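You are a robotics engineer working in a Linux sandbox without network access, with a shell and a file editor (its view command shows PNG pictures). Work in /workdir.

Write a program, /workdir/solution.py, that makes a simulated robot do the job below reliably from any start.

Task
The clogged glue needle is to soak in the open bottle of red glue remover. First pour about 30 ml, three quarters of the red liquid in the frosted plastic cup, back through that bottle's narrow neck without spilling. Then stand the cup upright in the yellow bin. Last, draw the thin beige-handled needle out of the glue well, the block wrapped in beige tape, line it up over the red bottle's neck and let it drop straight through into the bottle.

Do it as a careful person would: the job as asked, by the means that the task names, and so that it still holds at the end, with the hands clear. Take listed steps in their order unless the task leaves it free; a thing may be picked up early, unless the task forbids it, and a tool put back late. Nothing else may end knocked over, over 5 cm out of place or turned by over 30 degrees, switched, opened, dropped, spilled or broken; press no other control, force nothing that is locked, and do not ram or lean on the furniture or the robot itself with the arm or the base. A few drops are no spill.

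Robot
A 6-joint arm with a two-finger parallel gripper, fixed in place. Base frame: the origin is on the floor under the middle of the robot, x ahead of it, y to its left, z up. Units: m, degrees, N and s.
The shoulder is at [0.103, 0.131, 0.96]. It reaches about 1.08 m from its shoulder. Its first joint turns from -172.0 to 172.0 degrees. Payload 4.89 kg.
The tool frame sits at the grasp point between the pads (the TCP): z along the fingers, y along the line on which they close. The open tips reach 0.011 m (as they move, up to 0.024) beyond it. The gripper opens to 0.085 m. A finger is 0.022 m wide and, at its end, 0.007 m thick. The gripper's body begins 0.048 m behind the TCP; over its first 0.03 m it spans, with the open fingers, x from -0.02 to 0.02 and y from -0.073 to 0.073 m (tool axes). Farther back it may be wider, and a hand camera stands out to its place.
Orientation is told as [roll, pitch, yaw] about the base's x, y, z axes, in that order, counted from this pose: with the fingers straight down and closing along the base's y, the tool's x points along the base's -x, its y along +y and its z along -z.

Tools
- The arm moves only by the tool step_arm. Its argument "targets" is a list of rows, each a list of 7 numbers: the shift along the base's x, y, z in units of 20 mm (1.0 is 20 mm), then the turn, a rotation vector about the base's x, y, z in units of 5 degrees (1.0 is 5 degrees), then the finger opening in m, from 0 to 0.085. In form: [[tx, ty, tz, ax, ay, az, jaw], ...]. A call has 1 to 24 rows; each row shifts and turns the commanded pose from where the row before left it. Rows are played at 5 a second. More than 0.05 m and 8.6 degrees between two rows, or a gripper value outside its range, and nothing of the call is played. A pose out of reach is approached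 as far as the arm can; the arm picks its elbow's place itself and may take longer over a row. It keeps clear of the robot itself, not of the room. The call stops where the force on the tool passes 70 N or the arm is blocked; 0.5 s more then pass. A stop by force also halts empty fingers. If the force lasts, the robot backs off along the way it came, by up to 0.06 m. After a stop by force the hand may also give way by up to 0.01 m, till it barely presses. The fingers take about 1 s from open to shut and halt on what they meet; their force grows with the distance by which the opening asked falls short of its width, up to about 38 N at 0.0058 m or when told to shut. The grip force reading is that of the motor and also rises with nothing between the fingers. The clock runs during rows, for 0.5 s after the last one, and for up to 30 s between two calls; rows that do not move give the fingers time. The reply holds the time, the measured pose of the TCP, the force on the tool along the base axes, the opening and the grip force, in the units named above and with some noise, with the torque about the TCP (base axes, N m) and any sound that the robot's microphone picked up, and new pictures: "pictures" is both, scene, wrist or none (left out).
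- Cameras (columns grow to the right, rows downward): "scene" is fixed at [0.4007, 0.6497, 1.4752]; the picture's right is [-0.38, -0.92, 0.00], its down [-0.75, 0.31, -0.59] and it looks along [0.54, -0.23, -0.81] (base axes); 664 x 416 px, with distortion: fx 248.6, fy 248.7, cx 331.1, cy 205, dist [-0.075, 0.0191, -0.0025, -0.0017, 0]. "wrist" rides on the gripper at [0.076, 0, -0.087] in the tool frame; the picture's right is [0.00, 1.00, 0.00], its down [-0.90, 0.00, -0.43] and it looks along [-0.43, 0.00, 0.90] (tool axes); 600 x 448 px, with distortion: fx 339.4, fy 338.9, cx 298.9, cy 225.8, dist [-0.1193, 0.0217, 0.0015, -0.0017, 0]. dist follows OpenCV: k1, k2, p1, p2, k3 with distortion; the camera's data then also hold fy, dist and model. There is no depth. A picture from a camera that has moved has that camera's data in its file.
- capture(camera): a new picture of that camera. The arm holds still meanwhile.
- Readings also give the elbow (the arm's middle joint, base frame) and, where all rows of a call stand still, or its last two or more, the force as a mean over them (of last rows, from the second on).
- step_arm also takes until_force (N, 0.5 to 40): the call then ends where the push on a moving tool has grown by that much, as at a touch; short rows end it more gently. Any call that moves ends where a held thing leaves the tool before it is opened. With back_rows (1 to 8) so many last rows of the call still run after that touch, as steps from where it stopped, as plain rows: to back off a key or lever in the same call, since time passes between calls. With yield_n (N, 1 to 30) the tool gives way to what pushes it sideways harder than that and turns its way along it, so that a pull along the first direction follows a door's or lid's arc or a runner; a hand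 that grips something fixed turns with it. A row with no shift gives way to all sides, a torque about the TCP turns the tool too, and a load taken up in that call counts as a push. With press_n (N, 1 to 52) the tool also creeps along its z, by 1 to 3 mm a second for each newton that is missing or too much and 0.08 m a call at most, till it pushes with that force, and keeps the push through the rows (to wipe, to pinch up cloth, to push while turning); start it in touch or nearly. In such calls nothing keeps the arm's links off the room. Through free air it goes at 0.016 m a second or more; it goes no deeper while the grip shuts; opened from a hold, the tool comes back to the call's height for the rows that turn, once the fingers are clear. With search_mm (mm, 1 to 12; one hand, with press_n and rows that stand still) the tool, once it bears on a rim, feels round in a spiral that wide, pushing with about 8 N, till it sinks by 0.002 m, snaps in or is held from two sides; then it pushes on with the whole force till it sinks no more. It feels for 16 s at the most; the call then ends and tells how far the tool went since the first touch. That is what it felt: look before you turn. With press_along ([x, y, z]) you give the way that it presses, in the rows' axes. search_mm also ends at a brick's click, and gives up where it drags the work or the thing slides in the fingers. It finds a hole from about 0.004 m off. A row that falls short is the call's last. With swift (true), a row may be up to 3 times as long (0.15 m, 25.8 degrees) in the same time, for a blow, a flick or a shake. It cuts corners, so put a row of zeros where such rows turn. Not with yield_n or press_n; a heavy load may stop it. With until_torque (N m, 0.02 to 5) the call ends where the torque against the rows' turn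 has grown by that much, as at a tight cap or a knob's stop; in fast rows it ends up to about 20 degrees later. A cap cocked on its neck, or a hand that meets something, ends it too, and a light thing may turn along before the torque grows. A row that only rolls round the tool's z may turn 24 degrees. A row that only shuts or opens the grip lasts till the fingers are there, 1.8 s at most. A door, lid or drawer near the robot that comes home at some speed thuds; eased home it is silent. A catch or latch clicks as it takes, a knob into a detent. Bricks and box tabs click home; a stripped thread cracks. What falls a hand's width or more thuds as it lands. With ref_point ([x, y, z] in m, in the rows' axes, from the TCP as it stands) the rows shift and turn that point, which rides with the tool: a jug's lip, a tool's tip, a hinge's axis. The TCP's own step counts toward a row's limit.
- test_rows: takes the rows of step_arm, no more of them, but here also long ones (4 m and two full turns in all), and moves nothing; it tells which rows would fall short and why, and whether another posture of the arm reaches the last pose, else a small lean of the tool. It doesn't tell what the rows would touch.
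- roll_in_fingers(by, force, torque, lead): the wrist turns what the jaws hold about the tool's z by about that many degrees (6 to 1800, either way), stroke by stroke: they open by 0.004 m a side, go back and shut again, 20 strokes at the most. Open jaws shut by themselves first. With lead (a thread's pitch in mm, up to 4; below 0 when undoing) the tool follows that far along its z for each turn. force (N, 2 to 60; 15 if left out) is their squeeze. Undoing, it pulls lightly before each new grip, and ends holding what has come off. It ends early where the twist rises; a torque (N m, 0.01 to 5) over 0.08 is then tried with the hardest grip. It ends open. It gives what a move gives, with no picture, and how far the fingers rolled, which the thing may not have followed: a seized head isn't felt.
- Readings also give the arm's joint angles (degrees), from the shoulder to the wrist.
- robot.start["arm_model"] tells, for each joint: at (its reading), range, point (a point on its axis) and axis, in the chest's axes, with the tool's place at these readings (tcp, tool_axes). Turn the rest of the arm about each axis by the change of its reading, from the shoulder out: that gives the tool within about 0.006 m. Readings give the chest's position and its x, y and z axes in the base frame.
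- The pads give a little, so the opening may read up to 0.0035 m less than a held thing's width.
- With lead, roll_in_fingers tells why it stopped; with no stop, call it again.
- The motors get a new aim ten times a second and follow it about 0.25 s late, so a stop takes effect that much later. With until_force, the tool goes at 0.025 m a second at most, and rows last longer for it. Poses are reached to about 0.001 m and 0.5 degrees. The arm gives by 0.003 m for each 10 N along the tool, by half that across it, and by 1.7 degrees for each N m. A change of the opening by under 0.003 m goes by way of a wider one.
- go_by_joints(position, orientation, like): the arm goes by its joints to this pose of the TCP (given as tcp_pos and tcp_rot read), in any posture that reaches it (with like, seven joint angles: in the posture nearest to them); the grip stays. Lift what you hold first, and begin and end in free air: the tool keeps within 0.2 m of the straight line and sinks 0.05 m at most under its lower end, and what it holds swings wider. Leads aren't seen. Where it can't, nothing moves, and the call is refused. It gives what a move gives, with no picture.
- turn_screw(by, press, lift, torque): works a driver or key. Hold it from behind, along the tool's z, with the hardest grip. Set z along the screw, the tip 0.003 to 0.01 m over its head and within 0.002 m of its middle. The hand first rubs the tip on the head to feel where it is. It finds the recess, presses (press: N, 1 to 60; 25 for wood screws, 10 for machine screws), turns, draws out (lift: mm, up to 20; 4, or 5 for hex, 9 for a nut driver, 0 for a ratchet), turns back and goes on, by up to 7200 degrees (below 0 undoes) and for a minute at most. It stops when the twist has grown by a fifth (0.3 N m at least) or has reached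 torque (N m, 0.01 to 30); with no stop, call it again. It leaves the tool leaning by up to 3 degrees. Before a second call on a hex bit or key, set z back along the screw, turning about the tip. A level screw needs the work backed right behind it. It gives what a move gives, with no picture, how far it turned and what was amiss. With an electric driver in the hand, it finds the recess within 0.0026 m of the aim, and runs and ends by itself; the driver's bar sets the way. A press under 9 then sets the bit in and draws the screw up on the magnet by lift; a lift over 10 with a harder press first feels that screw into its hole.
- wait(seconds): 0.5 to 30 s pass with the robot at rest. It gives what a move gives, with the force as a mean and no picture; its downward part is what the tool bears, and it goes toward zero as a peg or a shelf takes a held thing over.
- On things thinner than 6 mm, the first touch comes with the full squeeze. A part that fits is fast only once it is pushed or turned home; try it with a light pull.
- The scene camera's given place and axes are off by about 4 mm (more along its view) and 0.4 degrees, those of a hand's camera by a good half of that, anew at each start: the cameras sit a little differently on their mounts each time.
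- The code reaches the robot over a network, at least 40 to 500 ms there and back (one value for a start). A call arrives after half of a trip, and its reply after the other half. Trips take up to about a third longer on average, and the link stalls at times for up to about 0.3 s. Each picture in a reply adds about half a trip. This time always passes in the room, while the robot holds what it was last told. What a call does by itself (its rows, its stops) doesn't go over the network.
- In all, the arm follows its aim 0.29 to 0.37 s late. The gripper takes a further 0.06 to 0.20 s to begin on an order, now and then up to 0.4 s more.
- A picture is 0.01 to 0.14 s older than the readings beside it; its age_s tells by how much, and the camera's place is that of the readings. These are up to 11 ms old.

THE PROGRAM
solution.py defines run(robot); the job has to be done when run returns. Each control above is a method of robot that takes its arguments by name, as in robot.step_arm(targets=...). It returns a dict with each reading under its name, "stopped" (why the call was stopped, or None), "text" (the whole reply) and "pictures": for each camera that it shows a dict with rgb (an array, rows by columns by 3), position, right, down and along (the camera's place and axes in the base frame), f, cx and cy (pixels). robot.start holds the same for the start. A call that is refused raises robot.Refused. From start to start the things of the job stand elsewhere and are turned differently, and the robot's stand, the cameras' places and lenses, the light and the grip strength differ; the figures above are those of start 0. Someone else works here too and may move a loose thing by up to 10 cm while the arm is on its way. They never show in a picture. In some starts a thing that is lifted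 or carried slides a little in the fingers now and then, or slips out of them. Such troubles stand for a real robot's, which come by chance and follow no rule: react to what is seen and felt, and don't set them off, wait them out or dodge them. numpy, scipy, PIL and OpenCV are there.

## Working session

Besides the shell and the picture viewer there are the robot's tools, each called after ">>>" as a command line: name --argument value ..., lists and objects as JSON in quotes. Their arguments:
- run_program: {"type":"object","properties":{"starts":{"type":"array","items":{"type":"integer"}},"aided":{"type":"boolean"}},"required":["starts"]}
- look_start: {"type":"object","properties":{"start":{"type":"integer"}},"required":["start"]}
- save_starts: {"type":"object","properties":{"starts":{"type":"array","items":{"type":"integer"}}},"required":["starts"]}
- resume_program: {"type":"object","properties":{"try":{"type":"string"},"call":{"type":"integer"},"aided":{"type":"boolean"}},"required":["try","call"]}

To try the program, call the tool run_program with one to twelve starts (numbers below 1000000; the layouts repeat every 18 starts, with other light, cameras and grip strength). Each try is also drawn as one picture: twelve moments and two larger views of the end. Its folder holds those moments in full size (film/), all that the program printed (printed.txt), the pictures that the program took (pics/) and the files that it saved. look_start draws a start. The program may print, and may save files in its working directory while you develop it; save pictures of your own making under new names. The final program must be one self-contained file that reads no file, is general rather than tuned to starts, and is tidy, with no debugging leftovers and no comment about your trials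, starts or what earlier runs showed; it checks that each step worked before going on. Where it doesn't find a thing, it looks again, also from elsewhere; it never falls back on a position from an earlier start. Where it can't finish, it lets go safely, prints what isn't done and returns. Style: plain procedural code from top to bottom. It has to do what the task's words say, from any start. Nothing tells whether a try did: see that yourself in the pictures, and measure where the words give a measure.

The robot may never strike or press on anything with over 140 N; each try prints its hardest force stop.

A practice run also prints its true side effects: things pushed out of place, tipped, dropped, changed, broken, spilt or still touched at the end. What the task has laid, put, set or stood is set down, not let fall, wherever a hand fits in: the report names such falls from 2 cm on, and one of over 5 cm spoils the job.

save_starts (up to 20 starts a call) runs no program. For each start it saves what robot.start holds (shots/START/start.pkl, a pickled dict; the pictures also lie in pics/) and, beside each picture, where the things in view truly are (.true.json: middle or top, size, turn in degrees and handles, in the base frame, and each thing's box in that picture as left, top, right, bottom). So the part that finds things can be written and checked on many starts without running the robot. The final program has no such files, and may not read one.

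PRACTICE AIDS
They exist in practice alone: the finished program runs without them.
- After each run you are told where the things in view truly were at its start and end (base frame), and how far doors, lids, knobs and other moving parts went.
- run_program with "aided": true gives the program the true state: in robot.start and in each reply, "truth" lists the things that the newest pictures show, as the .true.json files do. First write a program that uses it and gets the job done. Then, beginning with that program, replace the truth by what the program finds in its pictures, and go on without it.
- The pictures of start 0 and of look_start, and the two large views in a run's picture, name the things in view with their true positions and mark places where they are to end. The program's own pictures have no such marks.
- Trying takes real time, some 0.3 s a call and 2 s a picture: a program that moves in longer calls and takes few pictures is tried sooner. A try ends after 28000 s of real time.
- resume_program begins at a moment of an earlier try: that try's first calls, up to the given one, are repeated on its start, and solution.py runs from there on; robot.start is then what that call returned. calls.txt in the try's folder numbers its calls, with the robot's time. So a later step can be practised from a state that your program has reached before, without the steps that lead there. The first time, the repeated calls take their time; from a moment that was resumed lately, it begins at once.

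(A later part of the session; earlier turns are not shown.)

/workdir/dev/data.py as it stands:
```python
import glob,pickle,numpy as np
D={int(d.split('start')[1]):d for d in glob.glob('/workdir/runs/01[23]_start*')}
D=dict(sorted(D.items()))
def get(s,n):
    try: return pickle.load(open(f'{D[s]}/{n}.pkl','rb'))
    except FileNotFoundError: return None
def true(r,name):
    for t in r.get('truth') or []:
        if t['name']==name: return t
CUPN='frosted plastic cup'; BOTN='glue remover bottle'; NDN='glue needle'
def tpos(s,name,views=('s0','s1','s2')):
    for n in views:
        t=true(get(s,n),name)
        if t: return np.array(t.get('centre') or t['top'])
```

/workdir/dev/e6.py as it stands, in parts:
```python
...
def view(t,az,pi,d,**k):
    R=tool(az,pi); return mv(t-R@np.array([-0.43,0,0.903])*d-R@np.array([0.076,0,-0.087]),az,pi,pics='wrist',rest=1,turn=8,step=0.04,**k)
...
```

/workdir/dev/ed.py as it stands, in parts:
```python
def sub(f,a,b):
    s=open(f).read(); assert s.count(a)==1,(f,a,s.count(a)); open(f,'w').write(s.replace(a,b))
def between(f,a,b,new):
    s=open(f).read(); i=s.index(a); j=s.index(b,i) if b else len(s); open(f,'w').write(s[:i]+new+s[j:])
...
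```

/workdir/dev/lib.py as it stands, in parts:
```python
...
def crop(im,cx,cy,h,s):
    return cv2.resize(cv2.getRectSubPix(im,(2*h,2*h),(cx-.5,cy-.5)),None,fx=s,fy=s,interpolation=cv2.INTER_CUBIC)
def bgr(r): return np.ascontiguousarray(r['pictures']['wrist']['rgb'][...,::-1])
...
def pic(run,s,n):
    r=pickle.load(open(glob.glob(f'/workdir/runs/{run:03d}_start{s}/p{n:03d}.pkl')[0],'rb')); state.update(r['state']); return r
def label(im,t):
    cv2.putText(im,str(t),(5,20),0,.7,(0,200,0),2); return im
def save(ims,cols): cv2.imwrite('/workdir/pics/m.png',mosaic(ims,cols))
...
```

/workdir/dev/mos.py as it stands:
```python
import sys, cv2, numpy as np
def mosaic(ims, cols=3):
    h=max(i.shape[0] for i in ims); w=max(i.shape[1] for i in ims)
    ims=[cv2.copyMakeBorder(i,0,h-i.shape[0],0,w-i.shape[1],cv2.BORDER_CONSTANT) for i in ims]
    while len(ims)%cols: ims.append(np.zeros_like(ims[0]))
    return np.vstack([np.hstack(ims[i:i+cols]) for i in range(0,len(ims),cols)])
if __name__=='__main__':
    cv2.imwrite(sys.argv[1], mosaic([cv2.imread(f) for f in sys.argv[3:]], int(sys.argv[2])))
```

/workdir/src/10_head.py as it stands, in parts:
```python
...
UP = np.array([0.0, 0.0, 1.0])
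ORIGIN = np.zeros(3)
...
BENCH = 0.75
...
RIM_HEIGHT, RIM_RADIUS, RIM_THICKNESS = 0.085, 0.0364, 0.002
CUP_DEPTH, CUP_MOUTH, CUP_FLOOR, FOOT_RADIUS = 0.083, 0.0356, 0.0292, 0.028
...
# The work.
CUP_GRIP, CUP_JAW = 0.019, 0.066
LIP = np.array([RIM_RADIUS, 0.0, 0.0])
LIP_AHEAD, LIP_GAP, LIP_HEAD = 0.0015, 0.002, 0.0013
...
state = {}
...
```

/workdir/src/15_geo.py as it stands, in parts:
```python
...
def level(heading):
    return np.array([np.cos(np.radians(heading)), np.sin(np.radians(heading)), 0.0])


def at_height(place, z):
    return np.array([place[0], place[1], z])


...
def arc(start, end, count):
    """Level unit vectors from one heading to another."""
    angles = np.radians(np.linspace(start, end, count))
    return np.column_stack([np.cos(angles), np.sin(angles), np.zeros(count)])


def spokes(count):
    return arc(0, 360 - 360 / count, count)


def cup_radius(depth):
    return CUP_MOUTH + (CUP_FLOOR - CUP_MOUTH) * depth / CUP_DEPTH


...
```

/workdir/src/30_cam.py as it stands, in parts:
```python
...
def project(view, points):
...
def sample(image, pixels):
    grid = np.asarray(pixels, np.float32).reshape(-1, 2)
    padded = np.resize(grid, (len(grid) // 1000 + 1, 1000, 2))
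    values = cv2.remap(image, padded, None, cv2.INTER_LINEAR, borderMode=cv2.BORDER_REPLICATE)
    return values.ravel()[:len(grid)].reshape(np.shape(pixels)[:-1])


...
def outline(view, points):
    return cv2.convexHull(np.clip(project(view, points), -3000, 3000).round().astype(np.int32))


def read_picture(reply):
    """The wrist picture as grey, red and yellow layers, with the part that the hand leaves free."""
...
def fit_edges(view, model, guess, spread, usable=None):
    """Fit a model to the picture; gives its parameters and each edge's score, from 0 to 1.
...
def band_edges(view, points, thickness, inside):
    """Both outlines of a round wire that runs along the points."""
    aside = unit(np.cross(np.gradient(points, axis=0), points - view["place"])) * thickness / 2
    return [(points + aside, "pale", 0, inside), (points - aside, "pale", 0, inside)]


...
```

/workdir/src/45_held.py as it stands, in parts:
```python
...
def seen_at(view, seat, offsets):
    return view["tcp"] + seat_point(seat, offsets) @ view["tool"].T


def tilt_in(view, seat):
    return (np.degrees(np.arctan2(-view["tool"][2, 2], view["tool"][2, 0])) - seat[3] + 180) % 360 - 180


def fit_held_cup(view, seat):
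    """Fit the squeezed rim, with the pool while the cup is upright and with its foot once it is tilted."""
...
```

View /workdir/pics/m.png

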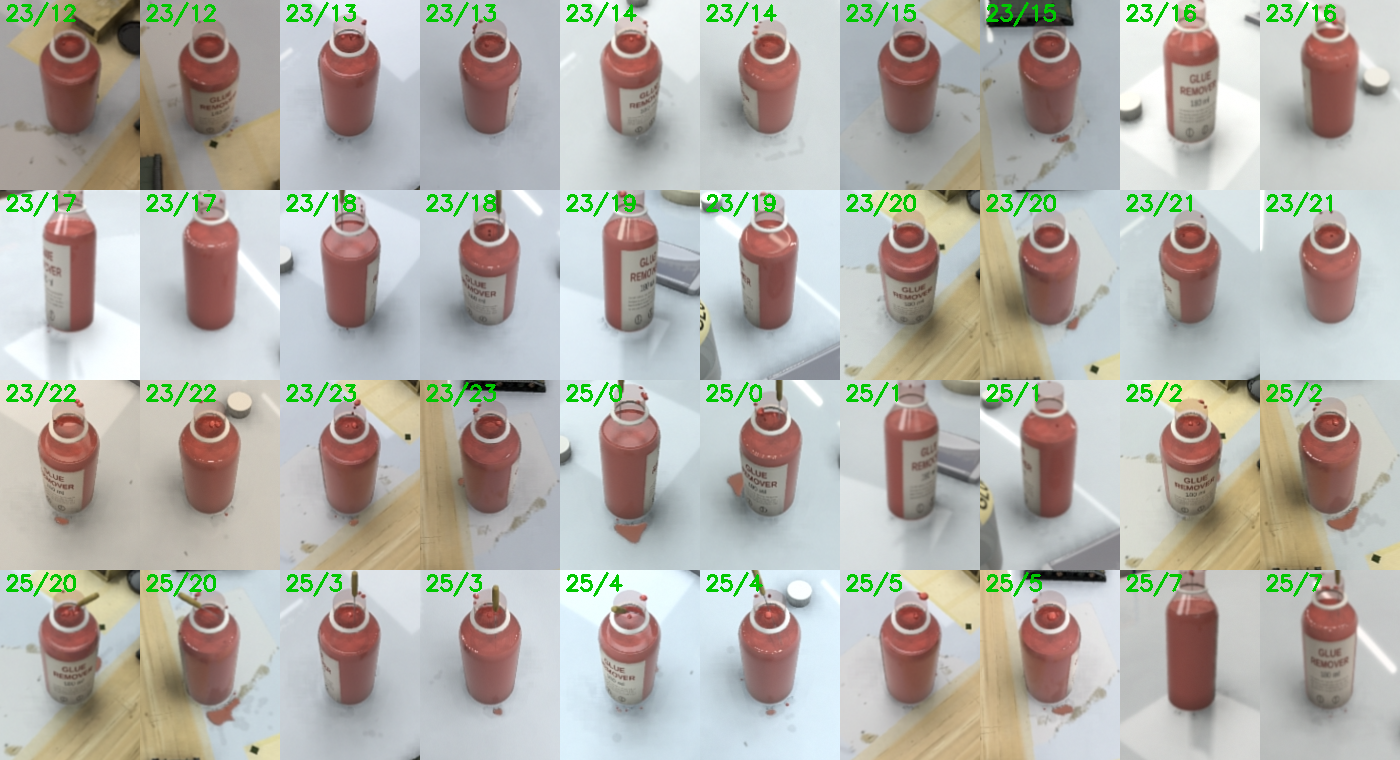

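```bash
cd /workdir && cat dev/x3.py; f=runs/023_start12/solution.py; grep -n "^LIP_\|^DRY\|^POUR" $f; sed -n '/^def track_neck/,/^def put_cup_back/p' $f; sed -n '/^def fit_held_cup/,/^def needle_marks/p' $f | head -30
```

```text
import os
_s = int(os.getcwd().split('start')[-1])
POUR_RATE, LIP_SHORT, LIP_GAP, _SIDE = {
 12: (0.6, 0.0, 0.004, 0), 13: (0.6, -0.002, 0.004, 0), 14: (0.6, -0.004, 0.004, 0), 15: (1.0, 0.0, 0.004, 0),
 16: (1.0, -0.002, 0.004, 0), 17: (0.6, 0.0, 0.004, -0.001), 18: (0.6, -0.002, 0.004, -0.001), 19: (1.0, 0.0, 0.004, -0.001),
 20: (0.6, 0.0, 0.004, 0), 21: (1.0, 0.0, 0.004, 0), 22: (0.6, -0.001, 0.004, -0.0005), 23: (1.0, -0.001, 0.004, -0.0005)}[_s]
def hold_lip(tilt, gap, spin=12, rest=2, **options):
    aim = state["places"]["bottle"] - level(state["heading"]) * LIP_SHORT + UP * gap + level(state["heading"] + 90) * _SIDE
    seat = state["seat"]
    view = read_picture(move(aim, pitch=seat[3] + tilt, point=seat_point(seat, LIP),
                             speed=0.05, spin=spin, rest=rest, picture=True, **options))
    track_cup(view)
    track_neck(view)
    return view
49:LIP_SHORT, LIP_GAP, LIP_HEAD = 0.004, 0.005, 0.0008
50:DRY_TILT, POUR_RATE = 58, 0.6
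1162:POUR_RATE, LIP_SHORT, LIP_GAP, _SIDE = {
def track_neck(view):
    score, neck = fit_bottle(view, state["places"]["bottle"], 0.003)
    if score < 0.36:
        raise Setback("the bottle's neck is not where it was")
    state["places"]["bottle"] = blend(state["places"]["bottle"], neck, 0.003)


def hold_lip(tilt, gap, spin=12, rest=2, **options):
    """Tilt the cup about its lip, held this far over the neck; then see where both are."""
    aim = state["places"]["bottle"] - level(state["heading"]) * LIP_SHORT + UP * gap
    seat = state["seat"]
    view = read_picture(move(aim, pitch=seat[3] + tilt, point=seat_point(seat, LIP),
                             speed=0.05, spin=spin, rest=rest, picture=True, **options))
    track_cup(view)
    track_neck(view)
    return view


def tilt_leaving(volume):
    return brentq(lambda tilt: cup_volume(tilt, LIP_HEAD) - volume, 20, 89)


def gauge(views):
    volumes = [volume for volume in (measure_cup(view, state["seat"]) for view in views) if volume]
    if not volumes:
        raise Setback("the liquid in the cup is not seen")
    return np.median(volumes)


def tip_cup(first_tilt, last_tilt):
    """Tilt slowly, so that the stream stays narrow, then back; gives what is left in the cup."""
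    hold_lip(first_tilt - 3, LIP_GAP + 0.002, spin=6)
    hold_lip(first_tilt, LIP_GAP + 0.001, spin=3)
    for tilt in np.linspace(first_tilt, last_tilt, int((last_tilt - first_tilt) / 1.2) + 2)[1:]:
        hold_lip(tilt, LIP_GAP, spin=POUR_RATE, rest=0, steady=True)
    hold_lip(last_tilt, LIP_GAP, rest=4)
    return gauge([hold_lip(DRY_TILT + 11, LIP_GAP + 0.002, rest=3), hold_lip(DRY_TILT + 5, 0.01), hold_lip(DRY_TILT, 0.015)])


def back_off_cup():
    """Stop any flow, then lift the lip clear and right the cup."""
    seat = state["seat"]
    lip = seat_point(seat, LIP)
    for tilt, lift in ((DRY_TILT, 0.002), (DRY_TILT - 10, 0.05), (10, 0.06)):
        if state["pitch"] > seat[3] + tilt + 1:
            move(state["tcp"] + state["axes"] @ lip + UP * lift, pitch=seat[3] + tilt, point=lip,
                 speed=0.08, spin=20, rest=0)


def pour():
    if not state["held"]:
        pick_up_cup()
    track_cup(close_in("bottle", look_at_bottle))
    plan = plan_pour(state["seat"])
    if not plan:
        put_cup_back()
        raise Setback("the bottle can't be reached with this grip")
    seat = state["seat"]
    move(state["places"]["bottle"] + UP * 0.08, plan[1], seat[3] + DRY_TILT - 8, seat_point(seat, LIP),
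         speed=0.08, spin=20, rest=0)
    volume = gauge([hold_lip(DRY_TILT, 0.02), hold_lip(DRY_TILT, 0.012)])
    last_tilt = tilt_leaving(VOLUME_LEFT)
    for _ in range(4):
        if volume < VOLUME_LEFT + 2.5:
            break
        volume = tip_cup(min(tilt_leaving(volume * 1.25), last_tilt - 2), last_tilt)
        last_tilt += min(0.8 * (tilt_leaving(VOLUME_LEFT) - tilt_leaving(volume)), 2)
    back_off_cup()
    print(f"About {volume:.0f} ml are left in the cup; {VOLUME_LEFT:.0f} should be.")
    if volume > VOLUME_LEFT + 4:
        raise Setback("too little ran out of the cup")


def put_cup_back():
def fit_held_cup(view, seat):
    """Fit the squeezed rim, with the pool while the cup is upright and with its foot once it is tilted."""
    squeeze = [1, min(0.162 + 11.3 * view["width"], 1), 1]
    oval = RIM_RADIUS * spokes(72) * squeeze
    upright = abs(tilt_in(view, seat)) < 20

    def model(p):
        edges = band_edges(view, seen_at(view, p, oval), RIM_THICKNESS, seen_at(view, p, ORIGIN))
        if upright:
            pool = seen_at(view, p, -UP * p[4])
            return edges + [(pool + cup_radius(p[4]) * spokes(60), "red", -1, pool)]
        foot = seen_at(view, p, FOOT_RADIUS * arc(100, 260, 36) * squeeze - UP * CUP_DEPTH)
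        return edges + band_edges(view, foot, 0.001, seen_at(view, p, -UP * CUP_DEPTH))

    found, scores = fit_edges(view, model, [*seat, 0.073], [0.003, 0.001, 0.004, 4, 0.004], view["frame"])
    return min(scores[:2].mean(), scores[2:].mean()), found[:4]


def measure_cup(view, seat):
    """The volume in the tilted cup, from where the liquid's edge crosses its floor; None if that isn't seen."""
    chords = np.arange(-0.8, 0.9, 0.005) * CUP_FLOOR
    floor = np.stack(np.meshgrid(chords, np.linspace(-0.008, 0.008, 17), [-CUP_DEPTH], indexing="ij"), -1)
    redness = sample(view["red"], project(view, seen_at(view, seat, floor))).mean((1, 2))
    rise = gaussian_filter1d(redness, 4, order=1)
    if np.ptp(redness) < 0.08:
        return None
    tilt = tilt_in(view, seat)
    cos, sin = level(tilt)[:2]
    return cup_volume(tilt, (CUP_MOUTH - chords[rise.argmax()]) * sin - CUP_DEPTH * cos)
```

```bash
cd /workdir && cat > dev/cl.sh <<'E'
#!/bin/sh
# cup log: cl.sh RUN s...
r=$1; shift
for s in "$@"; do echo == $r $s; awk '/^p/{if(l)print l; l=""; h=$1" "$7" "$8} /fit_held_cup/{sub(/ *fit_held_cup/,""); l=h $0} /^  call/{print} / neck /{if(l)l=l " n" $2 $3" "$4" "$5} /volume_poured [0-9]/{print}' /workdir/runs/${r}_start$s/log.txt | tr -s ' ' | cut -c1-170; done
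E
chmod +x dev/cl.sh; dev/cl.sh 027 8 0 | head -50; dev/cl.sh 025 0 | head -22
```

```text
== 027 8
p6 p70.0 w0.0712 0.66 [ 0.0061 -0.0003 -0.0162 69.2903] tilt 0.8 lip [ 25.2 -125.2 -35. ]
p7 p104.7 w0.0703 0.41 [ 0.0043 -0.0001 -0.0165 71.797 ] tilt 32.8 lip [ 46. 1. 124.4]
p8 p129.8 w0.0703 0.48 [ 0.0042 -0.0002 -0.0171 71.7016] tilt 58.0 lip [ 1.6 0.9 21.6] n0.61[0.4505 0.7741 0.8828]
p9 p131.8 w0.0703 0.46 [ 0.0041 -0.0002 -0.017 71.7502] tilt 60.2 lip [ 1.7 0.6 10.3] n0.57[0.4512 0.7746 0.8824]
 volume_poured 0.0
p10 p134.8 w0.0703 0.45 [ 0.0042 -0.0001 -0.0172 71.7417] tilt 63.1 lip [2.1 0.9 9.2] n0.57[0.4511 0.7748 0.8825]
p11 p139.4 w0.0703 0.39 [ 0.0042 -0.0001 -0.0173 72.3799] tilt 66.9 lip [1.8 0.8 6.4] n0.53[0.4512 0.7753 0.8822]
p12 p140.8 w0.0703 0.43 [ 0.0041 -0.0001 -0.0171 72.387 ] tilt 68.5 lip [0.9 0.9 5.8] n0.50[0.4514 0.7755 0.8823]
p13 p142.2 w0.0703 0.46 [ 0.0045 -0.0004 -0.0178 72.6374] tilt 69.5 lip [2.7 1.1 5.6] n0.50[0.4514 0.7757 0.8822]
p14 p143.5 w0.0703 0.50 [ 0.0046 -0.0004 -0.0178 72.7095] tilt 70.7 lip [2.2 0.7 5.2] n0.51[0.4517 0.7756 0.8822]
p15 p144.9 w0.0703 0.47 [ 0.0047 -0.0004 -0.0178 72.5584] tilt 72.2 lip [2.1 1.5 4.7] n0.53[0.4517 0.7758 0.8819]
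p16 p146.1 w0.0703 0.46 [ 0.0047 -0.0004 -0.0179 72.6454] tilt 73.4 lip [1.9 1.5 4.9] n0.54[0.4519 0.7759 0.882
p17 p147.3 w0.0703 0.47 [ 0.0045 -0.0004 -0.0178 72.5945] tilt 74.8 lip [1.5 1.3 3.9] n0.50[0.4519 0.7762 0.8817]
p18 p148.5 w0.0703 0.46 [ 0.0046 -0.0004 -0.0177 72.5373] tilt 75.8 lip [1.1 1.1 3.8] n0.49[0.4528 0.7779 0.8811]
p19 p149.7 w0.0703 0.44 [ 0.0046 -0.0004 -0.0178 72.6125] tilt 77.1 lip [1.3 1.4 3.7] n0.47[0.4516 0.7763 0.8822]
p20 p150.9 w0.0703 0.42 [ 0.0046 -0.0004 -0.0179 72.8373] tilt 77.8 lip [1.7 0.5 3.7] n0.46[0.4516 0.7762 0.8822]
p21 p152.1 w0.0703 0.39 [ 0.0046 -0.0003 -0.0178 73.4379] tilt 78.6 lip [2.2 1.6 2.8] n0.44[0.4519 0.7761 0.8823]
p22 p153.6 w0.0703 0.40 [ 0.0046 -0.0004 -0.0179 72.7073] tilt 81.0 lip [1.1 1.4 2.6] n0.44[0.4513 0.7756 0.8825]
p23 p153.5 w0.0703 0.38 [ 0.0047 -0.0002 -0.0184 73.0947] tilt 80.6 lip [1.8 1.1 2.7] n0.41[0.4515 0.7759 0.8824]
p24 p142.6 w0.0703 0.39 [ 0.0046 -0.0004 -0.0178 73.6281] tilt 69.1 lip [1.5 1.2 5.9] n0.54[0.4512 0.7755 0.8821]
p25 p133.2 w0.0703 0.50 [ 0.0043 -0.0001 -0.0174 72.5424] tilt 60.6 lip [ 0.1 0.8 10.2] n0.67[0.4512 0.7751 0.8824]
 volume_poured 28.22284569138273
p26 p136.0 w0.0703 0.48 [ 0.0042 -0.0002 -0.0172 72.5791] tilt 63.3 lip [0.9 1.4 9.5] n0.65[0.4508 0.7748 0.8828]
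p27 p72.8 w0.0691 0.66 [ 0.0078 0. -0.0295 75.4448] tilt -2.7 lip [245.2 688.8 140.4]
p29 p75.4 w0.0691 0.70 [ 0.008 0.0003 -0.0298 75.1546] tilt 0.4 lip [ 53.4 717.9 -3.6]
 call 45 157.3 stopped in row 7: the force on the tool changed by as much a None [0.7439, 0.1189, 0.8117] [1.1, -0.1, 0.0]
p30 p75.3 w0.0691 0.70 [ 0.008 0.0002 -0.0297 75.6557] tilt -0.1 lip [ 53.7 717.7 -31.9]
== 027 0
p6 p70.0 w0.0702 0.66 [ 0.006 -0. -0.0167 69.2777] tilt 0.8 lip [224. 44.8 -35.3]
p7 p104.7 w0.0702 0.47 [ 0.0066 0. -0.017 70.3292] tilt 34.8 lip [ 48.6 0.5 122.8]
p8 p128.0 w0.0702 0.54 [ 0.0062 -0.0001 -0.0163 69.8836] tilt 58.2 lip [ 1.4 1. 20.5] n0.63[0.5677 0.7803 0.8831]
p9 p129.9 w0.0702 0.51 [ 0.0062 -0. -0.0164 69.9369] tilt 60.0 lip [ 1.9 -0.4 9.9] n0.60[0.568 0.7805 0.8829]
 volume_poured 0.0
p10 p132.9 w0.0702 0.49 [ 0.0062 -0. -0.0164 70.0539] tilt 62.8 lip [ 2.2 -0.1 9.7] n0.58[0.5681 0.7808 0.8828]
p11 p137.6 w0.0702 0.47 [ 0.0065 -0.0003 -0.0171 70.3704] tilt 67.1 lip [2.7 0.4 6.7] n0.56[0.5682 0.7808 0.8829]
p12 p139.0 w0.0702 0.51 [ 0.0064 -0.0002 -0.0167 70.3713] tilt 68.6 lip [3.2 0.7 5.8] n0.56[0.5681 0.7806 0.8826]
p13 p140.2 w0.0702 0.53 [ 0.0067 -0.0004 -0.017 70.5317] tilt 69.9 lip [2.3 0.8 5.3] n0.53[0.5682 0.7807 0.8826]
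p14 p141.5 w0.0702 0.48 [ 0.0066 -0.0004 -0.0171 70.6036] tilt 70.9 lip [2.9 0. 5.4] n0.52[0.5685 0.7811 0.8826]
p15 p142.8 w0.0702 0.49 [ 0.0067 -0.0004 -0.0174 70.6565] tilt 72.4 lip [2.3 0.1 5.2] n0.52[0.5684 0.7814 0.8825]
p16 p144.1 w0.0702 0.47 [ 0.0066 -0.0004 -0.0172 70.6307] tilt 73.3 lip [ 2.7 -0.3 4.9] n0.52[0.5686 0.7813 0.8827]
p17 p145.3 w0.0702 0.48 [ 0.0067 -0.0004 -0.0172 70.6422] tilt 74.8 lip [1.9 0.1 3.7] n0.52[0.5689 0.7814 0.8826]
p18 p146.5 w0.0702 0.43 [ 0.0065 -0.0003 -0.0168 70.6052] tilt 75.9 lip [1.8 1.5 4.9] n0.50[0.5686 0.781 0.8826]
p19 p147.7 w0.0702 0.44 [ 0.0065 -0.0002 -0.0168 70.8327] tilt 77.0 lip [ 2.3 -0. 4.2] n0.50[0.5684 0.7811 0.8829]
p20 p149.0 w0.0702 0.48 [ 0.0067 -0.0004 -0.0173 70.7498] tilt 78.2 lip [2.3 0.5 3.8] n0.46[0.5691 0.7818 0.8824]
p21 p150.2 w0.0702 0.50 [ 0.0068 -0.0004 -0.0173 70.6467] tilt 79.8 lip [1.8 0.6 3.4] n0.49[0.5684 0.7808 0.8829]
p22 p151.3 w0.0702 0.47 [ 0.0066 -0.0003 -0.0171 70.695 ] tilt 80.7 lip [2.1 0.1 2.6] n0.44[0.5709 0.7846 0.8812]
p23 p151.3 w0.0702 0.45 [ 0.0067 -0.0002 -0.0167 70.5085] tilt 80.9 lip [ 1.8 -0.1 2.5] n0.48[0.5691 0.7818 0.8824]
p24 p140.3 w0.0702 0.44 [ 0.0067 -0.0004 -0.0173 70.9096] tilt 69.4 lip [3.4 0.6 6.3] n0.60[0.5684 0.7809 0.8827]
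p25 p130.7 w0.0702 0.45 [ 0.0063 0.0001 -0.0166 70.2433] tilt 60.6 lip [ 1.7 -0.5 10.2] n0.66[0.5678 0.7806 0.883
== 025 0
p6 p70.0 w0.0659 0.65 [ 0.0054 -0.0001 -0.0155 68.7147] tilt 1.6 lip [224.4 45.3 -37.1]
p7 p103.7 w0.0659 0.45 [ 0.0056 0.0001 -0.0156 70.4123] tilt 33.5 lip [ 45.4 0.3 122.2]
p8 p127.4 w0.0659 0.47 [ 0.0053 -0. -0.0151 69.8057] tilt 57.6 lip [ 1.9 0.9 20.9] n0.63[0.5678 0.7803 0.8831]
p9 p129.6 w0.0659 0.46 [ 0.0053 -0. -0.0151 69.7695] tilt 60.0 lip [ 2. -0.3 10.2] n0.59[0.5679 0.7805 0.8831]
 volume_poured 0.0
p10 p132.6 w0.0659 0.44 [ 0.0055 0.0001 -0.0156 70.0312] tilt 62.6 lip [ 2.6 -0.3 9.9] n0.58[0.568 0.7807 0.8828]
p11 p137.4 w0.0659 0.45 [ 0.0057 -0.0002 -0.0155 70.5442] tilt 66.8 lip [ 2.3 -0.1 6.4] n0.56[0.5682 0.7809 0.8829]
p12 p138.9 w0.0659 0.45 [ 0.0057 -0.0002 -0.0155 70.4788] tilt 68.4 lip [3.2 0.7 5.3] n0.55[0.5683 0.7809 0.8825]
p13 p140.3 w0.0659 0.45 [ 0.0056 -0.0002 -0.0153 70.6278] tilt 69.8 lip [2.4 0.8 5.3] n0.53[0.5684 0.7808 0.8825]
p14 p141.6 w0.0659 0.47 [ 0.0058 -0.0003 -0.0154 70.3822] tilt 71.0 lip [3.2 0.2 5.4] n0.52[0.5687 0.7813 0.8824]
p15 p142.8 w0.0659 0.49 [ 0.0058 -0.0003 -0.0153 70.1562] tilt 72.8 lip [2.3 0.3 4.6] n0.52[0.5686 0.7811 0.8825]
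p16 p143.8 w0.0659 0.45 [ 0.0059 -0.0002 -0.0154 69.9656] tilt 73.9 lip [ 2. -0.1 4.6] n0.50[0.569 0.7821 0.8821]
p17 p144.9 w0.0659 0.47 [ 0.0058 -0.0002 -0.0154 70.3423] tilt 74.6 lip [2.3 0.4 4.5] n0.51[0.5692 0.782 0.882
p18 p146.2 w0.0659 0.45 [ 0.0057 -0.0002 -0.0152 70.0885] tilt 76.3 lip [2.3 0.8 5.3] n0.50[0.5689 0.7814 0.8825]
p19 p147.3 w0.0659 0.44 [ 0.0056 -0.0001 -0.0152 70.2585] tilt 77.2 lip [1.8 0.8 4.2] n0.51[0.5694 0.7822 0.8822]
p20 p148.5 w0.0659 0.46 [ 0.0055 -0.0001 -0.0154 70.8332] tilt 77.6 lip [ 2.1 -0.2 4.7] n0.50[0.5696 0.7823 0.882
p21 p149.9 w0.0659 0.49 [ 0.005 -0.0005 -0.0161 70.9844] tilt 78.9 lip [2.6 0.7 4. ] n0.50[0.5694 0.7822 0.8822]
p22 p151.3 w0.0659 0.51 [ 0.0066 -0.0006 -0.0161 70.3625] tilt 81.1 lip [2.4 0.9 2.7] n0.47[0.5703 0.7835 0.8816]
p23 p151.2 w0.0659 0.51 [ 0.0065 -0.0006 -0.016 70.3772] tilt 81.1 lip [2.3 0.8 2.8] n0.48[0.5715 0.7843 0.8812]
p24 p140.1 w0.0659 0.38 [ 0.0056 -0.0001 -0.0153 70.5093] tilt 69.6 lip [2.1 0.4 5.7] n0.59[0.5683 0.7808 0.8826]
p25 p130.5 w0.0659 0.44 [ 0.0054 -0. -0.0152 69.8455] tilt 60.6 lip [ 1.5 -0.1 10.4] n0.67[0.5681 0.7806 0.8827]
```

```bash
cd /workdir/dev && cat > t_seq.py <<'E'
from lib import *
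ims=[]
for a in sys.argv[1:]:
    run,s=map(int,a.split(','))
    ps=[l.split() for l in open(f'/workdir/runs/{run:03d}_start{s}/log.txt') if l[0]=='p']
    ns=[int(p[0][1:]) for p in ps if p[4].startswith('tip_cup')]
    ns=[ns[int(round(i))] for i in np.linspace(0,len(ns)-1,14)]
    for n in ns:
        r=pic(run,s,n); v=read_picture(r); c=project(v,seen_at(v,state['seat'],LIP))
        ims.append(label(np.ascontiguousarray(crop(bgr(r),*c,65,2)[::-1,::-1][40:-20]),f'{s}/{n} {tilt_in(v,state["seat"]):.0f}'))
save(ims,7)
E
python3 t_seq.py 27,8 27,0 27,1
```

```text
(no output)
```

View /workdir/pics/m.png

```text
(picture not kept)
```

```bash
cd /workdir/dev && cat > t_bias.py <<'E'
from lib import *
for run in map(int,sys.argv[1:]):
  for d in sorted(glob.glob(f'/workdir/runs/{run:03d}_start*')):
    s=int(d.split('start')[1]); ps=[l.split() for l in open(d+'/log.txt') if l[0]=='p']
    out=[]
    for n in [int(p[0][1:]) for p in ps if p[4].startswith('tip_cup')][2:-1]:
        r=pic(run,s,n); v=read_picture(r); B=np.array([level(state['heading']), level(state['heading'] + 90), UP])
        ax=Rotation.from_euler("xyz", r["tcp_rot"], degrees=True).as_matrix() @ np.diag([-1, 1, -1])
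        out.append(np.r_[B@(r['tcp_pos']-state['tcp'])*1e3, B@(v['tcp']-r['tcp_pos'])*1e3, B@Rotation.from_matrix(ax@state['axes'].T).as_rotvec(degrees=True), B@(seen_at(v,state['seat'],LIP)-state['places']['bottle'])*1e3])
    # puddle area
    ns=[int(p[0][1:]) for p in ps if p[4].endswith('views_round') and not p[4].startswith('find')][:3]
    g=np.mgrid[-.07:.07:.0005,-.07:.07:.0005,0:1].reshape(3,-1).T; g=g[np.hypot(g[:,0],g[:,1])>0.0235]; wet=[]; vis=[]
    for n in ns:
        r=pic(run,s,n); v=read_picture(r); b=at_height(state['places']['bottle'],BENCH)
        m=v['free'].copy(); cv2.fillConvexPoly(m,outline(v,np.vstack([b+0.0255*spokes(24)+UP*z for z in (0.002,0.135)])),0)
        px=project(v,b+g); ok=sample(m,px)>.9; vis.append(ok); wet.append(ok&(sample(v['red'],px)>0.06))
    area=((np.sum(wet,0)>0.5*np.sum(vis,0))&(np.sum(wet,0)>0)).sum()*0.25 if ns else -1
    o=np.array(out); np.set_printoptions(precision=1)
    print(run,s,'tcp',o[:,:3].mean(0),'cam',o[:,3:6].mean(0),'rot',o[:,6:9].mean(0),'lip',o[:,9:].mean(0),o[:,9:].std(0),'wet mm2',area)
E
python3 t_bias.py 22 23 25 27 | tr -s ' '
```

```text
22 0 tcp [ 0.2 0.2 -0. ] cam [0.5 0.3 0.1] rot [-0.1 0. 0. ] lip [-3.4 0.3 5.6] [0.3 0.4 1.5] wet mm2 79.0
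22 1 tcp [-0.1 -0.1 -0.2] cam [ 0.1 0.5 -0.1] rot [ 0. -0. 0.1] lip [-1.5 0.5 5.3] [0.4 0.4 1.6] wet mm2 84.5
22 10 tcp [0.2 0.1 0. ] cam [-0.3 0. -0. ] rot [-0. -0.1 -0. ] lip [-2.6 -1. 3.7] [0.3 0.3 2. ] wet mm2 8.75
22 11 tcp [0.2 0.2 0.2] cam [ 0.2 -0.4 -0.1] rot [ 0. -0.1 0.1] lip [-3.6 -4.2 5.6] [0.5 0.3 1.5] wet mm2 1028.5
22 2 tcp [0.1 0.2 0.4] cam [-0.5 0.1 -0. ] rot [-0. -0.1 -0.1] lip [-2. 0.2 3.2] [0.4 0.3 2.1] wet mm2 161.25
22 3 tcp [0.3 0. 0.2] cam [-0.5 0.1 -0. ] rot [-0. -0. -0.1] lip [-4.2 0.1 2.9] [0.4 0.4 2.1] wet mm2 123.75
22 4 tcp [-0.1 0.3 0. ] cam [-0. -0.6 -0. ] rot [-0. -0. -0.1] lip [-2.6 -0.3 3.7] [0.4 0.3 2. ] wet mm2 179.0
22 5 tcp [-0.1 0.3 0.3] cam [ 0.7 -0.1 -0.2] rot [-0. -0.1 0.1] lip [1.6 0.2 3.8] [0.4 0.5 1.9] wet mm2 0.0
22 6 tcp [-0.1 0.3 0.1] cam [-0.4 -0.3 -0. ] rot [ 0. -0. -0.] lip [-3. -0. 3.7] [0.3 0.3 1.9] wet mm2 17.75
22 7 tcp [ 0.2 0.3 -0.1] cam [ 0.5 -0.3 0.1] rot [ 0. -0.1 -0. ] lip [-1.7 -0. 3.7] [0.3 0.3 1.8] wet mm2 25.75
22 8 tcp [ 0.2 0.3 -0. ] cam [-0.3 0.6 -0.1] rot [-0.1 -0.1 0.2] lip [-8.1 1. 5.4] [0.2 0.3 1.5] wet mm2 2084.5
22 9 tcp [ 0.2 0.2 -0.2] cam [-0.3 -0.3 -0.2] rot [-0. -0.1 0. ] lip [-4. 3.8 5.2] [0.6 0.5 1.5] wet mm2 1061.25
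23 12 tcp [-0.2 -0.1 -0. ] cam [-0.5 0.4 -0.2] rot [ 0. -0. 0.1] lip [-0.7 0.3 4.4] [0.4 0.3 1.9] wet mm2 0.0
23 13 tcp [-0.1 0.1 0. ] cam [-0.3 -0.3 -0.3] rot [ 0.1 -0. 0. ] lip [ 1.7 -0.2 4.4] [0.2 0.4 1.7] wet mm2 0.0
23 14 tcp [-0.1 0.2 0.4] cam [ 0.6 0.2 -0.3] rot [-0.1 0. 0.1] lip [4.5 0.5 4.7] [0.5 0.3 1.5] wet mm2 0.0
23 15 tcp [0.2 0.3 0.2] cam [ 0.3 0.5 -0.3] rot [-0. -0. 0.2] lip [0.6 0.9 4.6] [0.4 0.3 1.6] wet mm2 57.5
23 16 tcp [0.2 0.3 0. ] cam [ 0.5 0.2 -0.2] rot [ 0. -0.1 -0.2] lip [2.7 0.3 4.4] [0.4 0.4 1.7] wet mm2 0.0
23 17 tcp [ 0. -0.1 -0.2] cam [-0.4 0.3 0. ] rot [-0. -0.1 -0.1] lip [-0.3 -0.8 4.5] [0.3 0.2 1.7] wet mm2 0.0
23 18 tcp [-0.1 0.1 0.1] cam [ 0.5 -0.2 -0.2] rot [-0. -0. 0.] lip [ 2.5 -1.1 4.6] [0.3 0.2 1.8] wet mm2 0.0
23 19 tcp [0.1 0.2 0. ] cam [-0. -0.8 -0.3] rot [ 0. -0.1 0.1] lip [ 0.2 -1.4 4.4] [0.3 0.3 1.6] wet mm2 0.0
23 20 tcp [-0.2 0.3 -0.3] cam [-0.5 0.2 -0.3] rot [-0. -0.1 0.1] lip [-0.7 0.6 4.1] [0.3 0.2 1.8] wet mm2 71.0
23 21 tcp [ 0.1 -0.4 0.1] cam [-0.7 0.2 0.1] rot [ 0. -0. 0.1] lip [-0.6 -0.2 4.8] [0.3 0.4 1.7] wet mm2 0.0
23 22 tcp [ 0.4 -0.2 0. ] cam [0.4 0.2 0.1] rot [ 0. 0.1 -0.1] lip [ 1.8 -0.5 4.7] [0.3 0.4 1.7] wet mm2 71.75
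23 23 tcp [-0.3 0.4 -0.1] cam [ 0.4 -0. -0. ] rot [-0.1 -0. -0.2] lip [ 1.1 -0.3 4.4] [0.5 0.6 1.7] wet mm2 25.25
25 0 tcp [0.1 0.3 0.3] cam [ 0.6 0.2 -0. ] rot [-0.1 -0. 0.1] lip [2.2 0.4 4.4] [0.4 0.4 0.8] wet mm2 359.0
25 1 tcp [-0. -0.2 -0. ] cam [ 0. 0.5 -0. ] rot [-0. -0.1 -0. ] lip [1.5 0.3 4.5] [0.5 0.4 1.1] wet mm2 0.0
25 2 tcp [-0.1 0.4 -0.1] cam [-0.6 0.1 0. ] rot [-0.1 -0.1 -0.1] lip [0.8 0.4 4.2] [0.5 0.4 0.9] wet mm2 332.0
25 20 tcp [-0.1 0.4 -0.4] cam [-0.3 0.3 -0.2] rot [-0. -0.1 0.1] lip [1.2 0.8 3.7] [0.4 0.2 1. ] wet mm2 339.25
25 3 tcp [ 0.3 -0.2 0. ] cam [-0.6 0.2 -0.1] rot [ 0. -0.1 0.1] lip [1.2 0.1 4.6] [0.3 0.5 1. ] wet mm2 31.0
25 4 tcp [0.1 0.2 0. ] cam [-0.1 -0.5 -0.2] rot [-0.1 -0.1 0. ] lip [ 1.6 -0.4 4.1] [0.3 0.3 0.9] wet mm2 34.75
25 5 tcp [-0.1 0.1 0.1] cam [ 0.6 -0.1 -0.2] rot [-0.1 -0.1 0. ] lip [2.1 0. 4.5] [0.5 0.4 1. ] wet mm2 121.0
25 7 tcp [-0.2 0.3 -0. ] cam [ 0.6 -0.3 0.1] rot [-0.1 -0. -0.1] lip [ 1.9 -0.1 4.5] [0.4 0.4 1.1] wet mm2 0.0
27 0 tcp [-0. 0.1 -0.1] cam [0.6 0.2 0.1] rot [-0. -0. 0.1] lip [2.1 0.3 4.2] [0.3 0.5 0.9] wet mm2 188.25
27 1 tcp [-0.1 -0.1 -0.1] cam [ 0. 0.5 -0. ] rot [-0.1 -0.1 0.2] lip [1.4 0.5 4.1] [0.4 0.5 0.8] wet mm2 0.0
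27 2 tcp [-0. 0.4 -0.1] cam [-0.6 0.1 0. ] rot [-0. -0.1 -0.1] lip [0.9 0.4 4.1] [0.5 0.3 1.2] wet mm2 236.0
27 20 tcp [-0.1 0. -0.2] cam [-0.6 0.4 -0.2] rot [-0. -0.2 0. ] lip [1. 0.4 3.9] [0.3 0.2 1. ] wet mm2 11.5
27 21 tcp [-0.1 -0.5 0.2] cam [-0.6 -0. -0. ] rot [-0. -0.1 -0.2] lip [ 0.8 -0.6 4.4] [0.5 0.4 1.2] wet mm2 59.75
27 5 tcp [-0.1 0.5 -0.3] cam [ 0.6 -0.2 -0. ] rot [-0.1 -0.1 0.1] lip [2.1 0.3 3.9] [0.3 0.5 1.3] wet mm2 35.75
27 7 tcp [-0.3 0.1 0.1] cam [ 0.6 -0.3 0. ] rot [-0. 0. 0.1] lip [ 1.7 -0.3 5.2] [0.3 0.6 0.7] wet mm2 101.75
27 8 tcp [ 0.2 0.6 -0.2] cam [-0.3 0.5 -0.1] rot [-0. -0.1 0.1] lip [1.4 1.2 3.9] [0.2 0.4 1. ] wet mm2 380.25
27 9 tcp [-0.4 -0. -0. ] cam [-0.3 -0.3 -0.1] rot [-0. -0.2 -0. ] lip [ 0.9 -0.4 4.6] [0.4 0.3 0.5] wet mm2 36.25
```

```bash
cd /workdir && cp -r src /tmp/src_bak2 && python3 - <<'E'
exec(open('dev/ed.py').read())
sub(H,'CUP_GRIP, CUP_JAW = 0.019, 0.066\n','CUP_GRIP, CUP_JAW = 0.019, 0.0645\n')
between(D,'def fit_held_cup','def needle_marks','''def fit_held_cup(view, seat):
    """Fit the squeezed rim, with the pool while the cup is upright and with its foot once it is tilted.

    Besides the seat, the cup's lean to one side and the pool's depth are left free.
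    """
    squeeze = [1, min(0.162 + 11.3 * view["width"], 1), 1]
    upright = abs(tilt_in(view, seat)) < 20

    def model(p):
        lean = Rotation.from_euler("x", p[4], degrees=True).as_matrix()
        rim = seen_at(view, p, RIM_RADIUS * spokes(72) * squeeze @ lean)
        edges = band_edges(view, rim, RIM_THICKNESS, seen_at(view, p, ORIGIN))
        if upright:
            pool = seen_at(view, p, -UP * p[5] @ lean)
            return edges + [(pool + cup_radius(p[5]) * spokes(60), "red", -1, pool)]
        foot = seen_at(view, p, (FOOT_RADIUS * arc(100, 260, 36) * squeeze - UP * CUP_DEPTH) @ lean)
        return edges + band_edges(view, foot, 0.001, seen_at(view, p, -UP * CUP_DEPTH))

    found, scores = fit_edges(view, model, [*seat, 0, 0.073], [0.003, 0.001, 0.004, 4, 2, 0.004], view["frame"])
    return min(scores[:2].mean(), scores[2:].mean()), found[:4]


''')
E
sed -n '/^def fit_held_cup/,/^def needle_marks/p' src/45_held.py | tail -5; cat dev/ed.py
cat > dev/t_hc3.py <<'E'
from lib import *
np.set_printoptions(precision=1)
for a in sys.argv[1:]:
    run,s=map(int,a.split(','))
    ps=[l.split() for l in open(f'/workdir/runs/{run:03d}_start{s}/log.txt') if l[0]=='p']
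    out=[]
    for p in ps:
        r=pic(run,s,int(p[0][1:]))
        if state['held']=='cup':
            q,f=fit_held_cup(read_picture(r),state['seat']); out.append(f'{q*100:.0f}:{f[3]:.1f},{f[1]*1e3:.1f},{f[2]*1e3:.0f}')
    print(a,' '.join(out))
E
cd dev; time python3 t_hc3.py 27,7 27,9 27,8 27,1 25,7
```

```text
    found, scores = fit_edges(view, model, [*seat, 0, 0.073], [0.003, 0.001, 0.004, 4, 2, 0.004], view["frame"])
    return min(scores[:2].mean(), scores[2:].mean()), found[:4]


def needle_marks(view, seat, stations):
def sub(f,a,b):
    s=open(f).read(); assert s.count(a)==1,(f,a,s.count(a)); open(f,'w').write(s.replace(a,b))
def between(f,a,b,new):
    s=open(f).read(); i=s.index(a); j=s.index(b,i) if b else len(s); open(f,'w').write(s[:i]+new+s[j:])
H='src/10_head.py';G='src/15_geo.py';A='src/20_arm.py';C='src/30_cam.py';F='src/40_find.py';N='src/42_needle.py';D='src/45_held.py';J='src/50_job.py'
27,7 67:69.6,0.4,-16 51:68.8,0.2,-23 50:68.6,0.1,-22 48:68.7,0.1,-22 48:68.6,0.1,-22 39:70.5,0.2,-23 41:69.3,0.2,-22 41:70.2,-0.3,-23 39:70.1,-0.2,-23 39:69.8,0.5,-22 33:73.9,0.4,-23 28:74.0,-0.2,-23 60:72.6,0.2,-24 54:72.7,0.1,-23 53:72.6,0.1,-23 52:72.6,0.1,-23 47:75.8,0.6,-28 32:76.1,0.5,-28 31:76.2,0.4,-28 37:76.2,0.2,-29
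27,9 60:69.4,-0.4,-17 47:76.4,-0.2,-19 51:77.1,-0.2,-20 47:78.8,-0.2,-20 50:78.7,-0.2,-19 46:81.6,-0.2,-19 54:85.4,0.1,-19 43:87.6,-0.1,-18 58:87.8,-0.4,-16 58:87.6,-0.4,-16 59:69.2,-0.2,-17 48:76.6,0.0,-23 51:76.2,-0.1,-22 51:76.5,-0.0,-22 51:76.7,0.0,-22 42:76.8,0.0,-22 45:76.8,-0.0,-22 45:76.7,0.0,-21 47:77.0,-0.1,-22 45:76.7,0.0,-21 44:76.9,0.0,-22 41:76.9,-0.1,-22 37:76.8,-0.1,-22 35:76.6,0.3,-22 39:76.7,-0.1,-22 34:77.2,0.2,-22 62:77.6,-0.2,-26 49:76.9,-0.3,-25 49:76.9,-0.2,-25 46:76.8,-0.1,-25 74:77.4,0.1,-25 74:77.0,0.1,-25 75:77.3,0.1,-26 74:77.4,0.1,-26
27,8 66:69.4,-0.3,-16 43:71.9,-0.1,-17 52:71.6,0.0,-17 50:71.6,0.0,-17 52:71.6,0.0,-17 48:72.1,-0.0,-17 53:72.3,0.1,-17 54:72.5,0.0,-17 54:72.6,-0.0,-17 52:72.7,-0.0,-17 50:72.7,-0.3,-18 52:72.7,-0.0,-17 50:72.9,-0.3,-18 48:73.0,-0.3,-18 45:72.9,-0.3,-18 45:72.9,0.3,-18 44:72.9,0.3,-18 43:72.6,0.3,-18 43:72.9,0.0,-17 53:72.0,-0.1,-17 51:72.0,0.0,-17 65:75.3,0.4,-28 69:75.4,0.4,-30 70:75.5,0.4,-29 70:75.5,0.4,-29
27,1 70:69.4,0.1,-16 49:69.0,-0.2,-16 51:68.8,-0.1,-16 49:68.8,-0.1,-16 49:68.7,-0.1,-16 42:70.0,0.2,-17 41:69.9,0.1,-17 40:69.9,0.1,-17 39:69.8,0.2,-17 39:69.9,0.0,-17 39:69.9,0.2,-17 40:70.1,0.1,-17 40:70.0,0.1,-17 38:69.6,-0.1,-16 40:69.4,-0.0,-16 38:69.4,-0.2,-16 38:69.4,-0.2,-16 39:69.4,-0.0,-16 40:70.0,0.0,-17 52:69.0,-0.1,-16 55:69.2,-0.2,-16 68:69.4,0.2,-17 68:69.5,0.2,-16 77:69.3,0.2,-17 78:69.3,0.3,-17
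25,7 68:69.4,0.4,-16 52:69.0,0.2,-16 50:69.2,0.3,-15 49:69.0,0.3,-15 47:69.1,0.3,-15 45:69.1,0.2,-15 45:69.1,0.3,-15 44:69.4,0.2,-16 43:69.4,0.2,-16 37:71.2,-0.1,-16 34:71.1,-0.2,-16 37:70.8,-0.1,-16 36:70.8,-0.2,-16 35:70.8,-0.2,-16 36:70.8,-0.2,-16 36:71.0,-0.1,-16 35:70.4,0.5,-16 34:70.5,0.6,-16 49:69.7,0.2,-15 53:69.4,0.3,-16 50:69.4,0.3,-15 43:74.0,0.2,-17 34:74.2,0.3,-17 36:74.2,0.3,-17 37:74.3,0.4,-17 37:74.3,0.3,-17 38:74.2,0.4,-17 34:74.2,0.3,-17 32:74.4,0.3,-17 43:74.4,0.3,-17 51:72.8,0.4,-17 51:72.9,0.3,-17 73:72.4,0.1,-21 71:72.4,0.4,-21 75:72.1,0.1,-22 73:72.2,-0.0,-21
real	0m10.051s
user	0m19.102s
sys	0m0.455s
```

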